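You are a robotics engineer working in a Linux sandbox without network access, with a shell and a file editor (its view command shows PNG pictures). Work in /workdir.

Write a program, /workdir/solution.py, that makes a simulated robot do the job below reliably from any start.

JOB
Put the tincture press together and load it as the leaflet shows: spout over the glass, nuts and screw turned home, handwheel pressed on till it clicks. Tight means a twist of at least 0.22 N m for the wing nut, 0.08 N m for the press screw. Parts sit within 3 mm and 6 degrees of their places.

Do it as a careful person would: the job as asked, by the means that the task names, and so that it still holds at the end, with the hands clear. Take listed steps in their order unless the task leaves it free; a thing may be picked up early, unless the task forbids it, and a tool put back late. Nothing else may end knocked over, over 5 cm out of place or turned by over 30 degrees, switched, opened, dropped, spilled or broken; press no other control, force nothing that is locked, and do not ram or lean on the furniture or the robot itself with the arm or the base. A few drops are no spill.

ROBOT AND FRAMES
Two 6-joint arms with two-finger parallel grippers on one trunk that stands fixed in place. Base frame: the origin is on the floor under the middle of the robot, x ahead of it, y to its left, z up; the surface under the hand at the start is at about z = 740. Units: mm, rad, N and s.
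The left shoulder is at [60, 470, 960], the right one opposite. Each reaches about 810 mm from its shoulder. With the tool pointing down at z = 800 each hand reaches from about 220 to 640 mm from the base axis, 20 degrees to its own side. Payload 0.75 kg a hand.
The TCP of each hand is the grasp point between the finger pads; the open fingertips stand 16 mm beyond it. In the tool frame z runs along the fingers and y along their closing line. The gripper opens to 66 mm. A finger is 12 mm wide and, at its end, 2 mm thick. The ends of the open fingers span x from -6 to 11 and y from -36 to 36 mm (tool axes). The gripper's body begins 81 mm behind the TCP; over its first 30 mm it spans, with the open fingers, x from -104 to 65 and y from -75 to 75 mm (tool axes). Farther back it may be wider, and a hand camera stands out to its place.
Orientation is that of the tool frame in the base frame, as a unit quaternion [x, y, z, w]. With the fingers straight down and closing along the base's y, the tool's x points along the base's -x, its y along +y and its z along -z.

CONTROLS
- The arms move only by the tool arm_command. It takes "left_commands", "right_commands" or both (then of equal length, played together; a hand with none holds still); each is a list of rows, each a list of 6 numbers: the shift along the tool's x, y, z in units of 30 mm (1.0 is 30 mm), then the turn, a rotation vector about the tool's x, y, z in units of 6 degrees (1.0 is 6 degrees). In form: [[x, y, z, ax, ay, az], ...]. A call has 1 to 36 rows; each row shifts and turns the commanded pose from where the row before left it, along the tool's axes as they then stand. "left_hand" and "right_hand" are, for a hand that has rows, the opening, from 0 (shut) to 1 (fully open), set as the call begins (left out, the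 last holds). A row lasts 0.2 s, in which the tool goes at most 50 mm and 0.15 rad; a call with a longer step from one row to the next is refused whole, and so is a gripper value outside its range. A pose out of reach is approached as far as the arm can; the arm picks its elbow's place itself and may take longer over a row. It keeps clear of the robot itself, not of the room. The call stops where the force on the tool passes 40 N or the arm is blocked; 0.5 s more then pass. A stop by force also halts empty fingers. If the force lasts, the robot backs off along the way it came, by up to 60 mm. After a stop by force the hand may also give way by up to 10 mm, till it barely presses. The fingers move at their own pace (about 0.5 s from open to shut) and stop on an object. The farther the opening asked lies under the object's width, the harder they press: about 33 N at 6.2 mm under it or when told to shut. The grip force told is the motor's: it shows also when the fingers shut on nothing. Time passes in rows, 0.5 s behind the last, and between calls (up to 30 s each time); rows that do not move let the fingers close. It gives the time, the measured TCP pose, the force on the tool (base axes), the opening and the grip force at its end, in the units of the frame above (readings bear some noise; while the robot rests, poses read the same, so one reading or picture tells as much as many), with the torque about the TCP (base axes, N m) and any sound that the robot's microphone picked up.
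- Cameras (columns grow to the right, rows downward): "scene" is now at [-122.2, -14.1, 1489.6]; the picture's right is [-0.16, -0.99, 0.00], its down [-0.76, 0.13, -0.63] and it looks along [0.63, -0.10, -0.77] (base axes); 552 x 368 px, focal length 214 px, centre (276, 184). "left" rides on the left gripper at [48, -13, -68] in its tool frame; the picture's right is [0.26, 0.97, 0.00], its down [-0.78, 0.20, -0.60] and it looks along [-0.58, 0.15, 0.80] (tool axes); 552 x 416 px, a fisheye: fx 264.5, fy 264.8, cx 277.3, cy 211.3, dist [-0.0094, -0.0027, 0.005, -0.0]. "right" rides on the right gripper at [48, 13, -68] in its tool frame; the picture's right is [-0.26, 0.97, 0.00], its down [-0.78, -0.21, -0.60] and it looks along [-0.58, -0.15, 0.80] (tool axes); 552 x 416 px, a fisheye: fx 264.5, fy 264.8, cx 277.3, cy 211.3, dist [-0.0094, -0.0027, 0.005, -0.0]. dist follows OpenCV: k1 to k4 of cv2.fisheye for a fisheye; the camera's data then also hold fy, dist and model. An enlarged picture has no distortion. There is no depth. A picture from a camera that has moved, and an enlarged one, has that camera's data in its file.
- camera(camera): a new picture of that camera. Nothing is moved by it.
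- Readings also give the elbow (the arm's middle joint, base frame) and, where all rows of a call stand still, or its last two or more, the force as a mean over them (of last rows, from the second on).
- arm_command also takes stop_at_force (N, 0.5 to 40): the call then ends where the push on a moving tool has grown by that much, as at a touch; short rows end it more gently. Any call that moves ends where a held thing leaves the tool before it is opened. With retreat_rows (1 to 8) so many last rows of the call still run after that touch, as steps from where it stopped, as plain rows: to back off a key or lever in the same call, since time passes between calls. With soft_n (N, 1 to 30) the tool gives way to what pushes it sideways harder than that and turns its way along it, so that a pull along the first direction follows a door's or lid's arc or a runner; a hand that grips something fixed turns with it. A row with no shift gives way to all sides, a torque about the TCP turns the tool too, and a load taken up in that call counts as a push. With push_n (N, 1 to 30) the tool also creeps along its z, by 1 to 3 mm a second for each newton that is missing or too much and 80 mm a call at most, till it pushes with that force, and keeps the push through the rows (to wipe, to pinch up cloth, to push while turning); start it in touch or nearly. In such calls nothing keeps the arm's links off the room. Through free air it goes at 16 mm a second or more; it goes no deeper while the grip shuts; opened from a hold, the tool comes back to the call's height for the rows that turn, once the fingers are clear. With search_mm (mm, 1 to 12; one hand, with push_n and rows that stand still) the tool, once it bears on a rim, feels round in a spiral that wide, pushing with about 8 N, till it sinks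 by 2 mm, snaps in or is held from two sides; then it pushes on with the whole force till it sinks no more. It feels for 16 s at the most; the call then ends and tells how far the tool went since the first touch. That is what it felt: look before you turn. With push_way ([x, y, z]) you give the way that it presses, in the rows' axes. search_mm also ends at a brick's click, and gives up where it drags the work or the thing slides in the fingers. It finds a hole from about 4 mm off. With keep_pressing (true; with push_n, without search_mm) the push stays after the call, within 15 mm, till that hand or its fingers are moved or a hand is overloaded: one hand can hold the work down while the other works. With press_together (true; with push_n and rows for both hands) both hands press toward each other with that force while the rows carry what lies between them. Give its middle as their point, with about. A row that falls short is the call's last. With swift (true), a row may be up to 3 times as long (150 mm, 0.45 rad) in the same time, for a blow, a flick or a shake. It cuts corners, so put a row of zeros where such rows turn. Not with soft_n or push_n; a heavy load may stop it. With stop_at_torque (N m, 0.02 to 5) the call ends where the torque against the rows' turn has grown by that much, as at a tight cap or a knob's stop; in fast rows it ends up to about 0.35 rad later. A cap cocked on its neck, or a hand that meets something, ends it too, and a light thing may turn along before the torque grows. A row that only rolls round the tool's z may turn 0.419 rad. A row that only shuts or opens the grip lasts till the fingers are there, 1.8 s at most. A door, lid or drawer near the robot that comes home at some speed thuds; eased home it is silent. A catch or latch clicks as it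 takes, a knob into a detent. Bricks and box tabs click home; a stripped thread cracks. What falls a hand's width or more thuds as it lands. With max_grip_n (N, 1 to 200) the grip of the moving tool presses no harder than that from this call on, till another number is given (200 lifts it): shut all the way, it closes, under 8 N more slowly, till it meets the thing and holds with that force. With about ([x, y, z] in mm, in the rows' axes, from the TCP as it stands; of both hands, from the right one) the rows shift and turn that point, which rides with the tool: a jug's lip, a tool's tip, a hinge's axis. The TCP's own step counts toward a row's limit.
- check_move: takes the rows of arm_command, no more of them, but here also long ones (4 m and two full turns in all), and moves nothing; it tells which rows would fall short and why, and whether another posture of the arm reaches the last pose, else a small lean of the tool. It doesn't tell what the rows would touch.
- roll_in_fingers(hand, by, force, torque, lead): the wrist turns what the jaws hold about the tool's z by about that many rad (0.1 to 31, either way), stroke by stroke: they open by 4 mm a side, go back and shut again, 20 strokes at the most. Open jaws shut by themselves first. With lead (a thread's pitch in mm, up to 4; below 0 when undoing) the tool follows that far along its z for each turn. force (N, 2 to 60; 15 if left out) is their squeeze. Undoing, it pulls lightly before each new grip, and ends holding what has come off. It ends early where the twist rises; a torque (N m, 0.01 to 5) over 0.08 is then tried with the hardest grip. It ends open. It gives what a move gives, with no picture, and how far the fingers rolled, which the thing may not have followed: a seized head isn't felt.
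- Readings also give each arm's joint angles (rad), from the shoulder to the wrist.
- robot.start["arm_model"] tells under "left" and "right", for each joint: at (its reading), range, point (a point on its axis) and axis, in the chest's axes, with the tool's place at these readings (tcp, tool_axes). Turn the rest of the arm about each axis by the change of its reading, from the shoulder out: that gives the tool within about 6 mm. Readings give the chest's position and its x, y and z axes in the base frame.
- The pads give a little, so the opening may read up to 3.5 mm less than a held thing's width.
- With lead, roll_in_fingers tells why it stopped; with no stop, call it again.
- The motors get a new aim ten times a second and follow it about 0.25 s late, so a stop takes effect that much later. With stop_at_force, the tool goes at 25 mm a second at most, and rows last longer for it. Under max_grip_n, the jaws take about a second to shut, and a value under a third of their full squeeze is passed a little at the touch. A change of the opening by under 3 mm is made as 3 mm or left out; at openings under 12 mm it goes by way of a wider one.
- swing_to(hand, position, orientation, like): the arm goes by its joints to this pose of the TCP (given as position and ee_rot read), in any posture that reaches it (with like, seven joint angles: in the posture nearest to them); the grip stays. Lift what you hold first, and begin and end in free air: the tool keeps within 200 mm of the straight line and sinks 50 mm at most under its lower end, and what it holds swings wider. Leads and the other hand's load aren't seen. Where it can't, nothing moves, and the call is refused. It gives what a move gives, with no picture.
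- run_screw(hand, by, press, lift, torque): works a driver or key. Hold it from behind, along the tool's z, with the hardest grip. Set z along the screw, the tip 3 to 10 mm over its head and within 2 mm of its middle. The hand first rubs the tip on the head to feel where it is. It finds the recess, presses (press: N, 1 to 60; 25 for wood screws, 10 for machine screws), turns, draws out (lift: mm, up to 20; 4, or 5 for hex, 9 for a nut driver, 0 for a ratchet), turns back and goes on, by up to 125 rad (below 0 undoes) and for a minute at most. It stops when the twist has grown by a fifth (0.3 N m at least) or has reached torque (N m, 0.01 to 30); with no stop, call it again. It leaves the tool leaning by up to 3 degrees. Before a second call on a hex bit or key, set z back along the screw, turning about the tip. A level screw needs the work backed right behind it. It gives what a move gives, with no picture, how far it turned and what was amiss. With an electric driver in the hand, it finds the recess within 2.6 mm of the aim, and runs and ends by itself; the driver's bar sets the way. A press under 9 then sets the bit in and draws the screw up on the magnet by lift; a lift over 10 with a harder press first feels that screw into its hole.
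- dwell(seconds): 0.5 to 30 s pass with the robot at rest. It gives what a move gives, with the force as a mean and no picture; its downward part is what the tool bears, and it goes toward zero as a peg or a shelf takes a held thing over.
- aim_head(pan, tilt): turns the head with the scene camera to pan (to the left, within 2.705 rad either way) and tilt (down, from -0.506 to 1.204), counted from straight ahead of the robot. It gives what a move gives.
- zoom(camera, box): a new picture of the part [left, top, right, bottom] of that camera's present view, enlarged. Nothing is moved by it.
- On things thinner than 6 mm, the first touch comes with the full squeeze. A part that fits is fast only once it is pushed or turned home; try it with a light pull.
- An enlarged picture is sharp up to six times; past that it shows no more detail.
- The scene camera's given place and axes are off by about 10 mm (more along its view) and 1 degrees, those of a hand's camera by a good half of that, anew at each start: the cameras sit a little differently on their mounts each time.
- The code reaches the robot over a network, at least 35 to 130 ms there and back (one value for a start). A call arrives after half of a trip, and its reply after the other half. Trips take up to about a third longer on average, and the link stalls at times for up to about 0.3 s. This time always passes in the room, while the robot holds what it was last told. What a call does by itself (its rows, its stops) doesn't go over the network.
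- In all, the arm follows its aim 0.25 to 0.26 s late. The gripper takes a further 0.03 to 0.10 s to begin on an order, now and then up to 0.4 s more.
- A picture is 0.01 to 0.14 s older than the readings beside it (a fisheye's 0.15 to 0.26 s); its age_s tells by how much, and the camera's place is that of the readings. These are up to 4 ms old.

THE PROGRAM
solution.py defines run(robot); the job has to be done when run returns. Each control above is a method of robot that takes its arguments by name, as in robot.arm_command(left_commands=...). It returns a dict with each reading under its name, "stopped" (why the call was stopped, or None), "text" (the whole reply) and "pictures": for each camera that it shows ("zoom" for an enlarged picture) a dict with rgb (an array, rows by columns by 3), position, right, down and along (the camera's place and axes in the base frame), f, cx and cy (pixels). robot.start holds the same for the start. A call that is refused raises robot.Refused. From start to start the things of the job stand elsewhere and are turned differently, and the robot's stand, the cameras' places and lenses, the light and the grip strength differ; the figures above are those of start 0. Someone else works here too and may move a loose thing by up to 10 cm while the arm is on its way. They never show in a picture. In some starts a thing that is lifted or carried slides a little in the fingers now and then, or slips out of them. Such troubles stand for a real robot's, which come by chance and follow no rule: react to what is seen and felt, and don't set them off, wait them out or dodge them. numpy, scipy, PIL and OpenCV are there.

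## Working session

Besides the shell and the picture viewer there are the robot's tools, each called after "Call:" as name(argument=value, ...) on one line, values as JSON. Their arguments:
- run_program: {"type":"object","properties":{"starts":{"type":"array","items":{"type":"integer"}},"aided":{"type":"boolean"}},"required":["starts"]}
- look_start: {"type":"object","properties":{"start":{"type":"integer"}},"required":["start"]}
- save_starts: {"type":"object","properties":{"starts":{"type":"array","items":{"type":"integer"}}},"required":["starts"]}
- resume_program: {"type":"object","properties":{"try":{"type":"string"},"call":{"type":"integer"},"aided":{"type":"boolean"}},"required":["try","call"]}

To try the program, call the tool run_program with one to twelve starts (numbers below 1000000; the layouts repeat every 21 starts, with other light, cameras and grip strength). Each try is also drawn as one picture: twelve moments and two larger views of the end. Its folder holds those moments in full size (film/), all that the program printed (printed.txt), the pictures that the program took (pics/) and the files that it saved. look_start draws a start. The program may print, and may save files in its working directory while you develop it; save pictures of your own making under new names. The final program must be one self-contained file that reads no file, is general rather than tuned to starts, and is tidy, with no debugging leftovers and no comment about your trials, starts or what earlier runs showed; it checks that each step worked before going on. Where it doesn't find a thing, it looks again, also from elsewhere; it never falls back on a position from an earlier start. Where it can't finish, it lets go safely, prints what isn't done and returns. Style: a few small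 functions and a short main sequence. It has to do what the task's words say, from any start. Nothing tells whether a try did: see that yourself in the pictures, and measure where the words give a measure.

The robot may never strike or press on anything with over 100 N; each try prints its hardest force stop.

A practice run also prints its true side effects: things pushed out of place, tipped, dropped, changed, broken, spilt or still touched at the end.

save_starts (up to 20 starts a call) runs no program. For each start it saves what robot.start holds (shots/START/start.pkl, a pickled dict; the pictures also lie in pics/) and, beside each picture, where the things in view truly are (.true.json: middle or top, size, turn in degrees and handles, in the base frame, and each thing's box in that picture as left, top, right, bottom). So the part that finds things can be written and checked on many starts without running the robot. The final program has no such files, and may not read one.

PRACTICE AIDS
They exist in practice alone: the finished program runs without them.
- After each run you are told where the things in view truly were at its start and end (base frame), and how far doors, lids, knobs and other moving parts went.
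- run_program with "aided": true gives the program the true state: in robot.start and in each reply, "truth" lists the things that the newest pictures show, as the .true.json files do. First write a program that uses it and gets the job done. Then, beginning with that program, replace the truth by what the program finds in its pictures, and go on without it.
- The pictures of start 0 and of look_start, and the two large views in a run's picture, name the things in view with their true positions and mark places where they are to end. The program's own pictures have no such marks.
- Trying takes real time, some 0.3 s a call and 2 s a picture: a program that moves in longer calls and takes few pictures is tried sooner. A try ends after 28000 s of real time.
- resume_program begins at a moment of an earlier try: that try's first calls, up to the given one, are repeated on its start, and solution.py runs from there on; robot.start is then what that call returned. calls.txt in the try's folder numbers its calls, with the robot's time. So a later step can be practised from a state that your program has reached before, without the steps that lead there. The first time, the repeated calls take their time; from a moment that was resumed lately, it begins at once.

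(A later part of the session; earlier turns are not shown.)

```bash
cd /workdir; cat src/1_geometry.py src/2_arm.py src/3_camera.py
```

```text
"""Assemble and load the tincture press with two camera-guided arms.

Lengths are in mm and angles in rad. Poses are 4 x 4 matrices, or stacks of them.
"""
from contextlib import suppress
from dataclasses import dataclass, field
from functools import lru_cache

import cv2
import numpy as np
from numpy.linalg import inv, norm
from scipy.ndimage import gaussian_filter1d
from scipy.optimize import least_squares
from scipy.spatial import ConvexHull
from scipy.spatial.transform import Rotation

TABLE = 740.0
PI = np.pi
RANDOM = np.random.default_rng(0)


class Setback(Exception):
    """A step did not work; it may after another look."""


class OutOfReach(Setback):
    """No way was found to carry a part."""


# ---------------------------------------------------------------- geometry

def pose(x=0, y=0, z=0, yaw=0, pitch=0, roll=0):
    """A shift followed by turns about z, y and x. Arrays give a stack of poses."""
    v = np.stack(np.broadcast_arrays(x, y, z, yaw, pitch, roll), -1).astype(float)
    T = np.zeros(v.shape[:-1] + (4, 4))
    turns = Rotation.from_euler("ZYX", v.reshape(-1, 6)[:, 3:]).as_matrix()
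    T[..., :3, :3] = turns.reshape(v.shape[:-1] + (3, 3))
    T[..., :3, 3], T[..., 3, 3] = v[..., :3], 1
    return T


def twist(v):
    """The pose of a shift and a rotation vector."""
    v = np.asarray(v, float)
    T = np.zeros(v.shape[:-1] + (4, 4))
    T[..., :3, :3] = Rotation.from_rotvec(v[..., 3:]).as_matrix()
    T[..., :3, 3], T[..., 3, 3] = v[..., :3], 1
    return T


def untwist(T):
    return np.concatenate([T[..., :3, 3], Rotation.from_matrix(T[..., :3, :3]).as_rotvec()], -1)


def place(T, points):
    """Points of shape (n, 3), taken through one pose or a stack of them."""
    return points @ np.swapaxes(T[..., :3, :3], -1, -2) + T[..., None, :3, 3]


def unit(v):
    return v / norm(v)


def mesh(*axes):
    """Every combination of the values, as one flat array for each axis."""
    return [a.ravel() for a in np.meshgrid(*axes, indexing="ij")]


def around(n):
    return np.arange(n) * 2 * PI / n


def heading(T):
    return np.arctan2(T[..., 1, 0], T[..., 0, 0])


def lean(T):
    return np.arccos(np.clip(T[..., 2, 2], -1, 1))


def apart(A, B):
    """How far two poses differ: their height counts half and their turn at a lever of 40 mm."""
    return norm(np.r_[(A - B)[:3, 3] * [1, 1, 0.5], untwist(inv(A) @ B)[3:] * 40])


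# ---------------------------------------------------------------- arms

UPPER_ARM, CROOK, FOREARM, HAND, FINGERTIP, WIDEST = 305.86, 0.196, 300.0, 199.75, 16.0, 66.0
LOWEST_JOINTS = np.array([-2.2, -1.5, 0.5, -1.4, 0.4, -2.95])
HIGHEST_JOINTS = np.array([2.2, 1.21, 2.95, 1.4, 2.12, 2.95])


class Arm:
    """One arm with its camera. Joints and poses are true ones: the readings plus the calibration."""

    def __init__(self, robot, name):
        self.robot, self.name, self.side = robot, name, 1 if name == "right" else -1
        self.shoulder = np.array([60, -470 * self.side, 960.0])
        self.offsets, self.mount_error = np.zeros(6), np.zeros(6)
        self.sag, self.heard_snap, self.stalls, self.misses = np.zeros(6), False, 0, []
        self.take(robot.start)
        self.restart()
        self.lens = Lens(robot.start["pictures"][name])
        self.mount = inv(self.forward(self.read)) @ self.lens.given

    def take(self, reply):
        self.read = np.array(reply[self.name + "_joint angles"])[[0, 1, 3, 4, 5, 6]]
        self.gap = reply[self.name + "_finger_gap"]
        self.force = np.array(reply[self.name + "_force"])
        self.torque = -np.array(reply[self.name + "_torque"]) @ self.forward(self.read)[:3, 2]
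        self.heard_snap |= "snap" in reply["text"]
        self.stopped = reply.get("stopped") or ("out of reach" if "out of reach" in reply["text"] else None)
        self.reply = reply

    @property
    def joints(self):
        return self.read + self.offsets

    @property
    def tool(self):
        return self.forward(self.joints)

    @property
    def camera(self):
        """The camera's pose in the tool's frame."""
        return twist(self.mount_error) @ self.mount

    def elbow(self, q):
        return (pose(*self.shoulder, self.side * q[..., 0], q[..., 1] + CROOK)
                @ pose(z=UPPER_ARM, pitch=q[..., 2] - CROOK))

    def forward(self, q):
        return (self.elbow(q) @ pose(z=FOREARM, yaw=self.side * q[..., 3], pitch=q[..., 4])
                @ pose(z=HAND, yaw=self.side * q[..., 5]))

    def inverse(self, T):
        wrist = T[..., :3, 3] - HAND * T[..., :3, 2] - self.shoulder
        far, waist = norm(wrist, axis=-1), np.arctan2(wrist[..., 1], wrist[..., 0])
        bend = np.arccos(np.clip((far**2 - UPPER_ARM**2 - FOREARM**2) / (2 * UPPER_ARM * FOREARM), -1, 0.962))
        upper = np.arccos(wrist[..., 2] / far) - np.arctan2(FOREARM * np.sin(bend), UPPER_ARM + FOREARM * np.cos(bend))
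        M = np.swapaxes(pose(yaw=waist, pitch=upper + bend), -1, -2) @ T
        return np.stack([self.side * waist, upper - CROOK, bend + CROOK,
                         self.side * np.arctan2(M[..., 1, 2], M[..., 0, 2]), lean(M),
                         self.side * np.arctan2(M[..., 2, 1], -M[..., 2, 0])], -1)

    def allows(self, q, spare=0.0):
        """Whether the joints are in their ranges and the elbow does not stick out at the robot's side."""
        read = q - self.offsets
        reach = UPPER_ARM * np.sin(q[..., 1] + CROOK) + FOREARM * np.sin(q[..., 1] + q[..., 2])
        return np.all((read > LOWEST_JOINTS + spare) & (read < HIGHEST_JOINTS - spare), -1) & (reach > 240 * np.sin(q[..., 0]))

    def misgivings(self, tools):
        """A cost for poses like those in which something went wrong before."""
        return sum((20 * np.exp(-(norm((tools - T)[..., :3, 3], axis=-1) / 120) ** 2
                                - (norm((tools - T)[..., :3, :3], axis=(-1, -2)) / 0.6) ** 2) for T in self.misses), 0)

    def lag(self, q, way):
        """How far the readings rest from the aim after the joints came along the given way (+1 or -1)."""
        play = np.array([5.5, 4 + 11 * np.sin(max(q[1] + CROOK, 0)), 9, 4, 4, 4]) / 1000
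        return self.sag + [0, 0.003 + play[1], 0.012, 0, 0, 0] - play * way

    def restart(self):
        """Go on from where the arm is, after a move that ended on its own terms."""
        self.plan, self.way = self.read, np.zeros(6)
        self.aim = self.read - self.lag(self.read, 0)

    def learn(self, share):
        """Take in where the soft joints came to rest. What sag cannot explain is an error in the aim as reckoned."""
        sag = self.sag + share * np.clip(self.read - self.plan, -0.03, 0.03)
        self.sag = np.clip(sag, -0.008, 0.008)
        self.aim = self.aim + sag - self.sag

    @property
    def planned(self):
        return self.forward(self.plan + self.offsets)

    def rows(self, path, step=15, turn=0.13, reversal=0.002):
        """Rows of [shift, turn] that lead gently through the joint angles and take up the joints' play."""
        path, aims = np.vstack([self.plan, path - self.offsets]), [self.aim]
        for here, there in zip(path, path[1:]):
            self.way = np.clip(self.way + (there - here) / reversal, -1, 1)
            aims += [here - self.lag(here, self.way), there - self.lag(there, self.way)]
        aims = resample(np.array(aims), np.arange(len(aims)), np.linspace(0, len(aims) - 1, 8 * len(aims) - 7))
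        moves = steps(self.forward(aims))
        cost = np.r_[0, np.cumsum(np.maximum(norm(moves[:, :3], axis=1) / step, norm(moves[:, 3:], axis=1) / turn))]
        ramp = np.arange(int(cost[-1] * 1.05) + 3)
        pace = np.minimum(np.minimum(ramp + 1, ramp[::-1] + 0.5), 2)
        aims = resample(aims, cost, np.r_[0, np.cumsum(pace)] / pace.sum() * cost[-1])
        self.plan, self.aim = path[-1], aims[-1]
        poses = self.forward(aims)
        poses[:, :3, 3] = poses[:, :3, 3].round(1)      # as the controller rounds each row
        return np.vstack([steps(poses), np.zeros(6)])

    def roll(self, angle, pace=0.4):
        """Rows that turn the last joint alone; clockwise, looking along the fingers, is positive."""
        count = int(abs(angle) / pace) + 1
        self.plan, self.aim = (q + [0, 0, 0, 0, 0, self.side * angle] for q in (self.plan, self.aim))
        return np.vstack([np.tile([0, 0, 0, 0, 0, angle / count], (count, 1)), np.zeros(6)])

    def send(self, rows, opening=None, **options):
        """Play the rows; whether they ran to their end."""
        scaled = (rows / np.repeat([30, np.radians(6)], 3)).tolist()
        if opening is not None:
            options[self.name + "_hand"] = float(np.clip(opening / WIDEST, 0, 1))
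        for first in range(0, len(scaled), 36):
            try:
                self.take(self.robot.arm_command(**{self.name + "_commands": scaled[first:first + 36]}, **options))
            except self.robot.Refused as refusal:
                self.restart()
                raise Setback(f"a move of the {self.name} arm was refused: {refusal}") from None
            if self.stopped or "push_n" in options:
                self.restart()
                return not self.stopped
        return True

    def fly(self, rows):
        """Play rows that are meant to meet nothing."""
        if not self.send(rows):
            raise Setback(f"the {self.name} arm was stopped: {self.stopped}")

    def glide(self, goal, step=15):
        """Go along a straight line, into touch if need be."""
        here = self.planned
        move = untwist(inv(here) @ goal)
        count = int(max(norm(move[:3]) / 15, norm(move[3:]) / 0.15)) + 1
        path = self.inverse(here @ twist(np.outer(np.arange(1, count + 1) / count, move)))
        return self.send(self.rows(self.within_limits(path, self.plan), step, reversal=0.005))

    def within_limits(self, path, first):
        path = np.unwrap(np.vstack([first, path]), axis=0)[1:]
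        return np.clip(path, LOWEST_JOINTS + self.offsets, HIGHEST_JOINTS + self.offsets)

    def settle(self, goal, within=1.0):
        """Come down to a pose in free air, each joint from one side, until the readings agree with it."""
        end, above = self.inverse(np.array([goal, pose(z=7) @ goal]))
        if not self.allows(end, -0.02) or abs(end - self.joints).max() > 1:
            raise Setback(f"the {self.name} arm is at the end of its reach")
        run_up = np.where(above > end, 1, -1) * np.clip(abs(above - end), 0.004, 0.06)
        for share in (0.8, 0.5, 0.3, 0):
            self.fly(np.vstack([self.rows(end + run_up), self.rows(end)]))
            if apart(self.tool, goal) < within:
                break
            self.learn(share)

    def push(self, force, **options):
        """Press straight down with a force in N."""
        self.send(np.zeros((5, 6)), push_n=force, push_way=(-self.tool[2, :3]).tolist(), **options)

    def grip(self, opening, force=200):
        return self.send(np.zeros((3, 6)), opening, max_grip_n=force)

    def clear(self, lens, X, gap):
        """Which points of the camera's frame are in a picture and not behind a finger."""
        seen = lens.shows(lens.project(X)) & (X[:, 2] > 0.55 * norm(X, axis=1))
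        for side, finger in zip((-1, 1), FINGERS):
            to_finger = pose(y=-side * gap / 2) @ self.camera
            seen &= ~finger.hides(place(to_finger, X), to_finger[:3, 3], 1.0)
        return seen

    def look(self, shape=None, T=None):
        """A picture from the hand's camera, enlarged on a shape at T if that is small enough."""
        X = place(inv(self.tool @ self.camera) @ T, shape.cloud) if shape else np.zeros((0, 3))
        pixels = self.lens.project(X[self.clear(self.lens, X, self.gap)])
        half = max(np.ptp(pixels, axis=0).max() / 2 + 28, 50) if len(pixels) else np.inf
        if half > 150:
            return View(self, self.robot.camera(camera=self.name)["pictures"][self.name])
        middle = np.clip((pixels.min(0) + pixels.max(0)) / 2, half, self.lens.size - half)
        box = np.r_[middle - half, middle + half].tolist()
        return View(self, self.robot.zoom(camera=self.name, box=box)["pictures"]["zoom"])


def steps(poses):
    return untwist(inv(poses[:-1]) @ poses[1:])


def resample(path, marks, wanted):
    return np.stack([np.interp(wanted, marks, column) for column in path.T], -1)


# ---------------------------------------------------------------- cameras

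class Lens:
    """The projection of one picture, fisheye or not, and the camera's pose as the robot gives it."""

    def __init__(self, picture):
        self.focal = np.array([picture["f"], picture.get("fy", picture["f"])])
        self.centre = np.array([picture["cx"], picture["cy"]]) - 0.5
        self.size = np.array(picture["rgb"].shape[1::-1])
        self.bulge = picture["dist"] if picture.get("model") == "fisheye" else None
        axes = Rotation.from_matrix(np.transpose([picture[k] for k in ("right", "down", "along")]))
        self.given = twist(np.r_[picture["position"], axes.as_rotvec()])

    def project(self, X):
        if self.bulge is None:
            return self.centre + self.focal * X[..., :2] / np.maximum(X[..., 2:], 1e-3)
        off = np.hypot(X[..., :1], X[..., 1:2]) + 1e-9
        angle = np.minimum(np.arctan2(off, X[..., 2:]), 1.6)
        return self.centre + self.focal * X[..., :2] * angle * np.polyval([*self.bulge[::-1], 1], angle**2) / off

    def shows(self, pixels, margin=3):
        return np.all((pixels >= margin) & (pixels < self.size - 1 - margin), -1)
```

```bash
cd /workdir; cat src/4_shapes.py src/5_vision.py
```

```text
# ---------------------------------------------------------------- shapes

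def circle(r, z, x=0, y=0, n=48):
    return np.c_[x + r * np.cos(around(n)), y + r * np.sin(around(n)), np.full(n, z)]


def rectangle(x0, x1, y0, y1, z):
    return np.array([(x0, y0, z), (x1, y0, z), (x1, y1, z), (x0, y1, z)], float)


def prism(outline, other_z):
    return np.vstack([outline, outline * [1, 1, 0] + [0, 0, other_z]])


def cylinder(r, z0, z1, x=0, y=0):
    return prism(circle(r, z0, x, y, 20), z1)


def upright(r, z0, z1):
    return r, (0, 0, z0), (0, 0, z1)


def edge(corners, closed=True, far_side=False):
    """Rows of point, direction and a flag for edges that only show where they face away from the eye."""
    corners = np.array(corners, float)
    corners = np.vstack([corners, corners[:1]]) if closed else corners
    marks = np.r_[0, np.cumsum(norm(np.diff(corners, axis=0), axis=1))]
    count = int(2.6 * np.sqrt(marks[-1])) + 1
    wanted = (np.arange(count) + 0.5) / count * marks[-1]
    points = resample(corners, marks, wanted)
    along = resample(corners, marks, wanted + 0.01) - points
    return np.c_[points, along / norm(along, axis=1)[:, None], np.full(count, far_side)]


class Solid:
    """A convex body, with a convex hollow if it has one."""

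    def __init__(self, corners, hollow=None):
        self.corners, self.hollow = np.array(corners, float), None if hollow is None else Solid(hollow)
        self.faces = np.unique(ConvexHull(self.corners).equations.round(4), axis=0)

    def span(self, points, eye, grow):
        """The stretch of each line from a point (0) to the eye (1) that lies inside."""
        room = grow - self.faces[:, 3] - points @ self.faces[:, :3].T
        rate = (eye - points) @ self.faces[:, :3].T + 1e-9
        return (np.where(rate < 0, room / rate, 0).max(1).clip(0, None),
                np.where(rate > 0, room / rate, 1).min(1).clip(None, 1))

    def hides(self, points, eye, grow=-0.4):
        enter, leave = self.span(points, eye, grow)
        if self.hollow is None:
            return enter < leave
        first, last = self.hollow.span(points, eye, -grow)
        return (enter < leave) & ((first > enter) | (last < leave))


def tube(outer, inner, z0, z1, y=0):
    return Solid(cylinder(outer, z0, z1, 0, y), cylinder(inner + 0.2, z0 - 1, z1 + 1, 0, y))


@dataclass(eq=False)
class Grasp:
    tool: np.ndarray    # the tool's pose in the part's frame
    width: float
    opening: float
    firm: bool = True   # fit to mount the part with, not just to shift it on the table
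    squeeze: float = 200


def grasps(y, z, yaws, floor, width, opening, tilts=(0, 0.2, 0.4, 0.6, 0.8), frame=np.eye(4), **kind):
    """Grasps at a point y from the axis, turned round the axis and tilted, with the fingertips above a floor."""
    yaw, tilt = mesh(yaws, np.unique(np.r_[tilts, np.negative(tilts)]))
    depth = np.minimum((z - floor - 6 * abs(np.sin(tilt))) / np.cos(tilt), 12)
    tools = frame @ pose(z=z, yaw=yaw) @ pose(y=y, pitch=PI + tilt) @ pose(x=-3.5, z=depth - FINGERTIP)
    return [Grasp(tool, width, opening, **kind) for tool in tools]


@dataclass(eq=False)
class Shape:
    """What a part looks like and how it is held. Its origin is the middle of its underside."""
    name: str
    colour: str
    face: float                                     # the height over the table at which that colour shows
    solids: list
    edges: list
    rounds: list = field(default_factory=list)      # the radius and the two ends of each cylinder
    grasps: list = field(default_factory=list)
    turns: int = 0                                  # its symmetry about z; 0 for a round part
    spin: float = 0                                 # how far it may have turned about z unnoticed
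    rests: tuple = (np.eye(4),)                     # the poses that it can lie in
    leans: tuple = ()                               # others that it can be let go in
    support: float = 0.55                           # the share of its edges that a good picture shows

    def __post_init__(self):
        self.edges = np.vstack(self.edges)
        self.corners = np.vstack([solid.corners for solid in self.solids])
        self.cloud = np.vstack([self.corners, self.edges[:, :3]])
        self.height = self.corners[:, 2].max()
        self.radius = norm(self.corners[:, :2], axis=1).max()

    def middle(self, T):
        """The upright frame at the middle of the shape at T."""
        return pose(*place(T, np.array([[0, 0, self.height / 2]]))[0], heading(T))

    def yaws(self, step):
        """The turns about z that look different."""
        return np.arange(0, 2 * PI / self.turns - 1e-6, step) if self.turns else np.zeros(1)

    def outline(self, eye):
        """The points and directions of the edges that an eye in the shape's frame sees."""
        rows = [self.edges]
        for r, *ends in self.rounds:
            axis = unit(np.subtract(*ends))
            side = np.cross(axis, eye - ends[0])
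            share = min(r / norm(side), 1)
            for sign in (-1, 1):
                rows.append(edge(ends + r * (sign * np.sqrt(1 - share**2) * unit(side)
                                             + share * unit(np.cross(side, axis))), False))
        rows = np.vstack(rows)
        faces_eye = np.sum((eye - rows[:, :3]) * np.cross(rows[:, 3:6], [0, 0, 1]), 1) > 0
        rows = rows[~(faces_eye & (rows[:, 6] > 0))]
        rows = rows[~self.hides(rows[:, :3], eye)]
        return rows[:, :3], rows[:, 3:6]

    def hides(self, points, eye, grow=-0.4):
        return np.any([solid.hides(points, eye, grow) for solid in self.solids], 0) & (self.colour != "clear")


def rim_edges(outer, inner, z0, z1, y):
    return [edge(circle(outer, z0, 0, y)), edge(circle(outer, z1, 0, y), far_side=True),
            edge(circle(inner, z0, 0, y)), edge(circle(inner, z1, 0, y)[::-1], far_side=True)]


AXIS_Y, GLASS_Y, POSTS = 26.8, -57.6, (-75, 75)
BLOCK = rectangle(-93.8, 93.8, -30, 83.4, 53.9)
WING = np.array([(8.5, 0, 2.1), (12, 0, 4.2), (20, 0, 12), (20, 0, 21), (14, 0, 22), (7, 0, 11)])
WINGS = [WING * [side, 1, 1] for side in (-1, 1)]
LYING, TIPPED = (pose(z=8.5 * np.cos(dip), roll=PI / 2 + dip) @ pose(z=-11) for dip in (0, 0.55))
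ROLLED = LYING @ pose(yaw=[0, -0.31, 0.31])     # a lying nut rolls on its hub until a wing meets the table
SPOKE = np.array([(11, -6, 19), (23, -8, 19), (29, -4.5, 19), (29, 4.5, 19), (23, 8, 19), (11, 6, 19)], float)
SPOKES = place(pose(yaw=around(4)), SPOKE)
HEXAGON = place(pose(yaw=PI / 6), circle(12.7, 102, n=6))
ANY_WAY = around(24)

BASE = Shape(
    "base", "blue", 54, turns=1, support=0.45,
    solids=[Solid(prism(BLOCK, 6)), Solid(prism(rectangle(-100, 100, -86, 86, 6), 0))]
    + [Solid(cylinder(r, 55, top, x, AXIS_Y)) for x in POSTS for r, top in ((7, 175), (4, 209))]
    + [tube(55.3, 50.5, 55, 59, y=AXIS_Y), tube(25.5, 21.7, 7, 10.5, y=GLASS_Y)],
    edges=[edge(BLOCK), edge(BLOCK * [1, 1, 0] + [0, 0, 8.5]), edge(rectangle(-100, 100, -86, 86, 6))]
    + [edge([corner, corner * [1, 1, 0] + [0, 0, 8]], False) for corner in BLOCK]
    + rim_edges(55.3, 50.5, 55.5, 59.3, AXIS_Y) + rim_edges(25.5, 21.8, 7.4, 10.8, GLASS_Y)
    + [edge(circle(r, z, x, AXIS_Y)) for x in POSTS for r, z in ((7, 55), (7, 175), (3, 209))],
    rounds=[(r, (x, AXIS_Y, z0), (x, AXIS_Y, z1)) for x in POSTS for r, z0, z1 in ((7, 55, 175), (4, 175, 207))],
    grasps=[grasp for x in POSTS for grasp in grasps(0, 135, ANY_WAY, 60, 14, 60, (0.5, 0.65, 0.8), frame=pose(x, AXIS_Y))])
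GLASS = Shape(
    "glass", "clear", 26,
    solids=[Solid(cylinder(21, 0, 44))],
    edges=[edge(circle(r, z)) for r, z in ((21, 44), (17.7, 44), (21, 0.5))]
    + [edge(circle(21, z)[::-1], far_side=True) for z in (38.4, 40.6)], rounds=[upright(21, 2, 42)],
    grasps=grasps(0, 33, ANY_WAY, 23, 42, 62))
PAN = Shape(
    "pan", "bright", 10, turns=1, spin=0.08,
    solids=[Solid(cylinder(50, 0, 3)), tube(50, 46.2, 3, 18), Solid(cylinder(3.7, 3, 13)),
            Solid(place(pose(0, -50, 8.8, roll=PI / 2), cylinder(2.7, 0, 36)))],
    edges=[edge(circle(50, 18)), edge(circle(46.2, 18)), edge(circle(2.6, 13)),
           edge(place(pose(0, -45.9, 8.8, roll=PI / 2), circle(2.5, 0)))],
    rounds=[(2.7, (0, -52, 8.8), (0, -79, 8.8))],
    grasps=grasps(48, 13, ANY_WAY[np.cos(ANY_WAY) > -0.85], 6.5, 4, 24)
    + grasps(-48, 13, ANY_WAY[np.cos(ANY_WAY) < 0.85], 6.5, 4, 24))
DISC = Shape(
    "disc", "bright", 10,
    solids=[tube(29, 4.2, 0, 10)],
    edges=[edge(circle(29, 8.8)), edge(circle(29, 0)), edge(circle(4.4, 10))],
    grasps=grasps(0, 7, ANY_WAY, 2, 58, 66))
SLEEVE = Shape(
    "sleeve", "bright", 65,
    solids=[tube(33, 29.5, 0, 65)],
    edges=[edge(circle(33, 65)), edge(circle(29.5, 63.8))], rounds=[upright(33, 2, 63)],
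    grasps=[grasp for y in (-31.3, 31.3) for grasp in grasps(y, 57, ANY_WAY, 45, 3.5, 22, (0, 0.25, 0.5))])
BUNDLE = Shape(
    "bundle", "herb", 36, support=0.45,
    solids=[Solid(cylinder(26, 0, 40))],
    edges=[edge(circle(24.5, 40))], rounds=[upright(26.5, 8, 32)],
    grasps=grasps(0, 32, ANY_WAY, 24, 53, 66, squeeze=5))
PLATE = Shape(
    "plate", "dark", 10,
    solids=[Solid(cylinder(29, 0, 7.7)), Solid(cylinder(12, 7, 34))],
    edges=[edge(circle(29, 7.7)), edge(circle(29, 0.3)), edge(circle(12, 34)), edge(circle(9, 34))],
    rounds=[upright(12, 8, 33)],
    grasps=grasps(0, 27, ANY_WAY, 17, 24, 46))
BAR = Shape(
    "crossbar", "green", 16, turns=2, spin=0.05,
    solids=[Solid(prism(rectangle(-92, 92, -15, 15, 16), 0)), Solid(cylinder(12, 16, 22))],
    edges=[edge(rectangle(-92, 92, -15, 15, 16)), edge(rectangle(-92, 92, -15, 15, 0)),
           edge(circle(12, 22)), edge(circle(7.3, 22)), edge(circle(12, 16))]
    + [edge(circle(r, z, x)) for x in POSTS for r, z in ((5.5, 16), (4.5, 15))],
    grasps=grasps(0, 10, around(2), 3, 30, 54) + grasps(0, 24, ANY_WAY, 16.3, 24, 44, (0.4, 0.55, 0.7), firm=False))
FRAME = Shape(
    "base with crossbar", "blue", 54, support=0.45, rounds=BASE.rounds,
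    solids=BASE.solids + [Solid(solid.corners + [0, AXIS_Y, 175]) for solid in BAR.solids],
    edges=[BASE.edges[abs(BASE.edges[:, 2] - 57.5) > 2.2], BAR.edges + [0, AXIS_Y, 175, 0, 0, 0, 0]])
NUT = Shape(
    "wing nut", "bright", 9, turns=2, spin=0.18, support=0.45, rests=(np.eye(4), LYING, TIPPED),
    leans=(*ROLLED[1:], *(pose(z=8.5 * abs(np.sin(roll)), roll=roll) for roll in (-0.55, -0.4, -0.2, 0.2, 0.4, 0.55))),
    solids=[Solid(cylinder(8.5, 0, 11))] + [Solid(np.vstack([w + [0, 1.75, 0], w - [0, 1.75, 0]])) for w in WINGS],
    edges=[edge(circle(r, z)) for r in (8.5, 5.1) for z in (0, 11.1)]
    + [edge(w[k:k + 2] + [0, y, 0], False) for w in WINGS for y in (-1.75, 1.75) for k in range(5)],
    rounds=[upright(8.45, 0, 11)],
    grasps=grasps(0, 16, around(2) + PI / 2, 7, 40, 56, (0, 0.2, 0.4, 0.6))
    + grasps(0, 7, around(2), 1.5, 17, 40, (0, 0.4, 0.7), firm=False)
    + grasps(0, 8.5, around(2), 2, 13, 36, (0, 0.3, 0.55, 0.8), inv(LYING) @ pose(y=5.5), firm=False)
    + [grasp for rest in (*ROLLED, TIPPED) for grasp in grasps(
        0, 8.5, around(2) + PI / 2, 0, 40, 54, (0.2, 0.45, 0.65, 0.85), inv(rest) @ pose(y=-5), firm=False, squeeze=6)])
SCREW = Shape(
    "press screw", "bright", 110, turns=2, spin=0.2,
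    solids=[Solid(prism(HEXAGON, 86)), Solid(prism(rectangle(-4, 4, -4, 4, 110), 102)),
            Solid(cylinder(5.8, 42, 86)), Solid(cylinder(4.5, 0, 42))],
    edges=[edge(HEXAGON), edge(HEXAGON - [0, 0, 16]), edge(rectangle(-4, 4, -4, 4, 109)),
           edge(rectangle(-4, 4, -4, 4, 102))]
    + [edge([corner, corner - [0, 0, 16]], False) for corner in HEXAGON],
    rounds=[upright(5.8, 43, 85), upright(4.5, 2, 41)],
    grasps=grasps(0, 96, around(6) + PI / 2, 87, 22, 44))
WHEEL = Shape(
    "handwheel", "red", 18, turns=4, spin=0.12,
    solids=[Solid(cylinder(11, 0, 20))] + [Solid(prism(spoke, 9)) for spoke in SPOKES],
    edges=[edge(circle(10, 20)), edge(circle(11, 0))]
    + [edge(spoke - [0, 0, 1], False, True) for spoke in SPOKES] + [edge(spoke - [0, 0, 10], False) for spoke in SPOKES],
    grasps=grasps(0, 14, around(4), 7, 58, 66))
HOLDER = Shape(
    "holder", "pine", 40, turns=4, spin=0.08,
    solids=[Solid(prism(rectangle(-30, 30, -30, 30, 40), 0))],
    edges=[edge(rectangle(-30, 30, -30, 30, 40)), edge(rectangle(-30, 30, -30, 30, 0))]
    + [edge([corner, corner - [0, 0, 40]], False) for corner in rectangle(-30, 30, -30, 30, 40)])

FINGER = np.array([(x, y, z) for z, xs, ys in ((15.7, (-0.7, 9.5), (0, 1.5)), (-41, (-22, 26), (4, 22)),
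                                               (-48, (-26, 30), (4, 28)), (-71, (-20, 24), (5, 29)))
                   for x in xs for y in ys], float)
FINGERS = [Solid(FINGER * [1, side, 1]) for side in (-1, 1)]
FINGER_LINE = np.array([(-12.7, 2.7, -18.3), (-0.7, 0, 15.7), (9.5, 0, 15.4), (9.5, 1.2, 15.4), (19.1, 12, -23.3)])
OPEN_FINGERS = Shape(
    "fingers", "dark", 0, solids=[Solid(cylinder(1, 0, 1))],
    edges=[edge((FINGER_LINE[k:k + 2] + [0, WIDEST / 2, 0]) * [1, side, 1], False) for k in (0, 1, 3) for side in (-1, 1)])


# ---------------------------------------------------------------- seeing

class View(Lens):
    """One picture from a hand camera."""

    def __init__(self, arm, picture):
        super().__init__(picture)
        self.arm, self.read, self.gap = arm, arm.read, arm.gap
        self.in_tool = inv(arm.forward(self.read)) @ self.given
        self.pixels = picture["rgb"]

    @property
    def rgb(self):
        return np.float32(self.pixels) / 255

    def pose_for(self, offsets, mount_error):
        return self.arm.forward(self.read + offsets) @ twist(mount_error) @ self.in_tool

    @property
    def pose(self):
        return self.pose_for(self.arm.offsets, self.arm.mount_error)

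    @property
    def tool(self):
        return self.pose @ inv(self.arm.camera)

    def outline(self, shape, T, others=()):
        """Visible edge points of a shape at T, in its own frame, with their pixels and normals."""
        to_camera = inv(self.pose) @ T
        eye = inv(to_camera)[:3, 3]
        points, along = shape.outline(eye)
        seen = self.arm.clear(self, place(to_camera, points), self.gap) | (shape is OPEN_FINGERS)
        for other, at in others:
            to_other = inv(at) @ T
            seen &= ~other.hides(place(to_other, points), place(to_other, eye[None])[0], 0.2)
        points, along = points[seen], along[seen]
        pixels = self.project(place(to_camera, points))
        run = self.project(place(to_camera, points + 0.1 * along)) - pixels
        return points, pixels, run[:, ::-1] * [1, -1] / (norm(run, axis=1)[:, None] + 1e-9)

    def scale(self, T):
        return self.focal[0] / norm(T[:3, 3] - self.pose[:3, 3])

    @lru_cache(3)
    def smooth(self, size):
        return cv2.GaussianBlur(np.sqrt(self.rgb + 0.01), (0, 0), 0.7 * size)

    @lru_cache(1)
    def edge_strengths(self):
        """For eight directions, how strong an edge lies at each pixel."""
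        dx, dy = (cv2.Scharr(self.smooth(1), cv2.CV_32F, *d) / 32 for d in ((1, 0), (0, 1)))
        xx, xy, yy = (np.einsum("ijk,ijk->ij", a, b) for a, b in ((dx, dx), (dx, dy), (dy, dy)))
        strength = 255 * np.clip(np.sqrt(xx + yy) * 20 - 0.2, 0, 1)
        return [np.uint8(strength * ((c * c * xx + 2 * c * s * xy + s * s * yy) / (xx + yy + 1e-9)) ** 4)
                for c, s in np.float32(circle(1, 0, n=16)[:8, :2])]

    @lru_cache(6)
    def edge_maps(self, spread):
        """The same within `spread` pixels."""
        near = (cv2.dilate(strength, np.ones((spread | 1, spread | 1))) for strength in self.edge_strengths())
        return np.array([np.pad(cv2.GaussianBlur(image, (0, 0), spread / 2)[1:-1, 1:-1], 1) for image in near])

    def edge_merit(self, shape, T, moves, blur, others):
        """For each of the poses T @ moves, how much of the shape's outline the picture shows."""
        points, _, normals = (a[::2] for a in self.outline(shape, T, others))
        maps = self.edge_maps(2 ** int(np.log2(np.clip(blur * self.scale(T), 1, 32)) + 0.5))
        pixels = self.project(place(inv(self.pose) @ T @ moves, points))
        u, v = np.moveaxis(np.clip(pixels + 0.5, 0, self.size - 1).astype(int), -1, 0)
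        direction = np.round(np.arctan2(normals[:, 1], normals[:, 0]) * 8 / PI).astype(int) % 8
        return maps[direction, v, u].sum(1, dtype=float)

    def nearest_edges(self, pixels, normals, window):
        """The distance along each normal to the likeliest edge within the window, and whether there is one."""
        size = 2 ** int(np.log2(max(window / 3, 1)))
        offs = np.arange(-window - size, window + size + 0.01, size / 2)
        across = normals[:, None, ::-1] * [1, -1]
        line = pixels[:, None] + offs[:, None] * normals[:, None]
        colours = sum(sample(self.smooth(size), line + k * size * across) for k in (-1.5, 0, 1.5)) / 3
        slope = norm(gaussian_filter1d(colours, 1.0, axis=1, order=1, mode="nearest"), axis=2) * 1.15
        before, peak, after = slope[:, :-2], slope[:, 1:-1], slope[:, 2:]
        merit = ((peak >= before) & (peak > after)) * np.minimum(peak, 0.06) * np.exp(-1.4 * (offs[1:-1] / window) ** 2)
        best = np.arange(len(pixels)), merit.argmax(1)
        shift = (before[best] - after[best]) / (before[best] - 2 * peak[best] + after[best] - 1e-9)
        return offs[1:-1][best[1]] + size / 4 * np.clip(shift, -1, 1), (merit[best] > 0) & (peak[best] > 0.011)


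def sample(image, pixels):
    return cv2.remap(image, pixels.astype(np.float32), None, cv2.INTER_LINEAR, borderMode=cv2.BORDER_REPLICATE)


def search(view, shape, T, modes, others):
    """The mix of the modes (rows of small moves) that best lays the shape on the picture's edges."""
    trials = np.vstack([np.zeros(len(modes)), RANDOM.normal(size=(4000, len(modes)))])
    for blur in np.geomspace(max(abs(modes[:3, :3]).max() / 2.5, 1), 0.6, 7):
        moves = twist(trials @ modes)
        merit = view.edge_merit(shape, T @ moves[0], inv(moves[0]) @ moves, blur, others)
        best = trials[np.argsort(-merit * np.exp(-0.005 * np.sum(trials**2, 1)))[:30]]
        scatter = RANDOM.multivariate_normal(np.zeros(len(modes)), 0.3 * np.cov(best.T), 1200)
        trials = np.vstack([best, np.tile(best, (40, 1)) + scatter])
    return best[0]


def refine(view, shape, T, modes, mix, others, windows):
    """Draw the outline onto the nearest edges, within ever smaller windows."""
    for window in windows:
        points, pixels, normals = view.outline(shape, T @ twist(mix @ modes), others)
        if len(points) < 8:
            return T, 0.0
        reach = max(window * view.scale(T), 2)
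        offs, found = view.nearest_edges(pixels, normals, reach)
        moved = view.project(place(inv(view.pose) @ T @ twist((mix + 1e-3 * np.eye(len(mix))) @ modes), points))
        rates = np.sum((moved - pixels) * normals, -1) / 1e-3
        weights = found / (1 + (offs / (0.4 * reach)) ** 2) ** 2 / (0.7 * reach) ** 2
        mix = mix + np.linalg.solve(np.eye(len(mix)) + rates * weights @ rates.T, rates @ (weights * offs) - mix)
    return T @ twist(mix @ modes), np.sum(found & (abs(offs) < 0.5 * reach)) / max(len(points), 25)


def fit(view, shape, T, doubt, others=(), axes=None, windows=(2, 1.5, 1, 0.6, 0.6)):
    """The pose of a shape that is expected within `doubt` of T, along and about the axes of a frame.

    Gives the pose and the share of the visible edges that were found there.
    """
    axes = inv(T) @ (shape.middle(T) if axes is None else axes)
    modes = np.vstack([untwist(axes @ twist(1e-3 * np.diag(doubt)) @ inv(axes)) / 1e-3, [0, 0, 0, 0, 0, shape.spin]])
    mixes = np.zeros(len(modes)), search(view, shape, T, modes, others)
    return max((refine(view, shape, T, modes, mix, others, windows) for mix in mixes), key=lambda found: found[1])


def calibrate(arms, sightings, bases):
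    """Find the joint offsets, camera mounts and base poses that explain where the cameras saw the base.

    A sighting is a view, the base's pose in its camera's frame and that pose's number in `bases`.
    """
    def misses(x):
        frames = pose(x[24::3], x[25::3], TABLE, x[26::3]) @ pose(0, AXIS_Y, 100)
        out = []
        for arm, values in zip(arms, x[:24].reshape(2, 12)):
            out.append(values / np.repeat([0.015, 0.04, 6, 0.006], 3))
            out.append((twist(values[6:]) @ arm.mount @ arm.fingers_seen)[:3, 3] / 0.3)
            own = [(v.read, v.in_tool @ seen @ pose(0, AXIS_Y, 100), n) for v, seen, n in sightings if v.arm is arm]
            if own:
                read, seen, number = map(np.array, zip(*own))
                found = arm.forward(read + values[:6]) @ twist(values[6:]) @ seen
                out.append((untwist(inv(frames[number]) @ found) / np.repeat([0.7, 0.0025], 3)).ravel())
        return np.concatenate(out)

    start = np.concatenate([np.r_[arm.offsets, arm.mount_error] for arm in arms]
                           + [(*T[:2, 3], heading(T)) for T in bases])
    x = least_squares(misses, start, loss="soft_l1", f_scale=2, x_scale="jac", ftol=1e-5).x
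    for arm, values in zip(arms, x[:24].reshape(2, 12)):
        arm.offsets, arm.mount_error = values[:6], values[6:]
    bases[:] = pose(x[24::3], x[25::3], TABLE, x[26::3])
```

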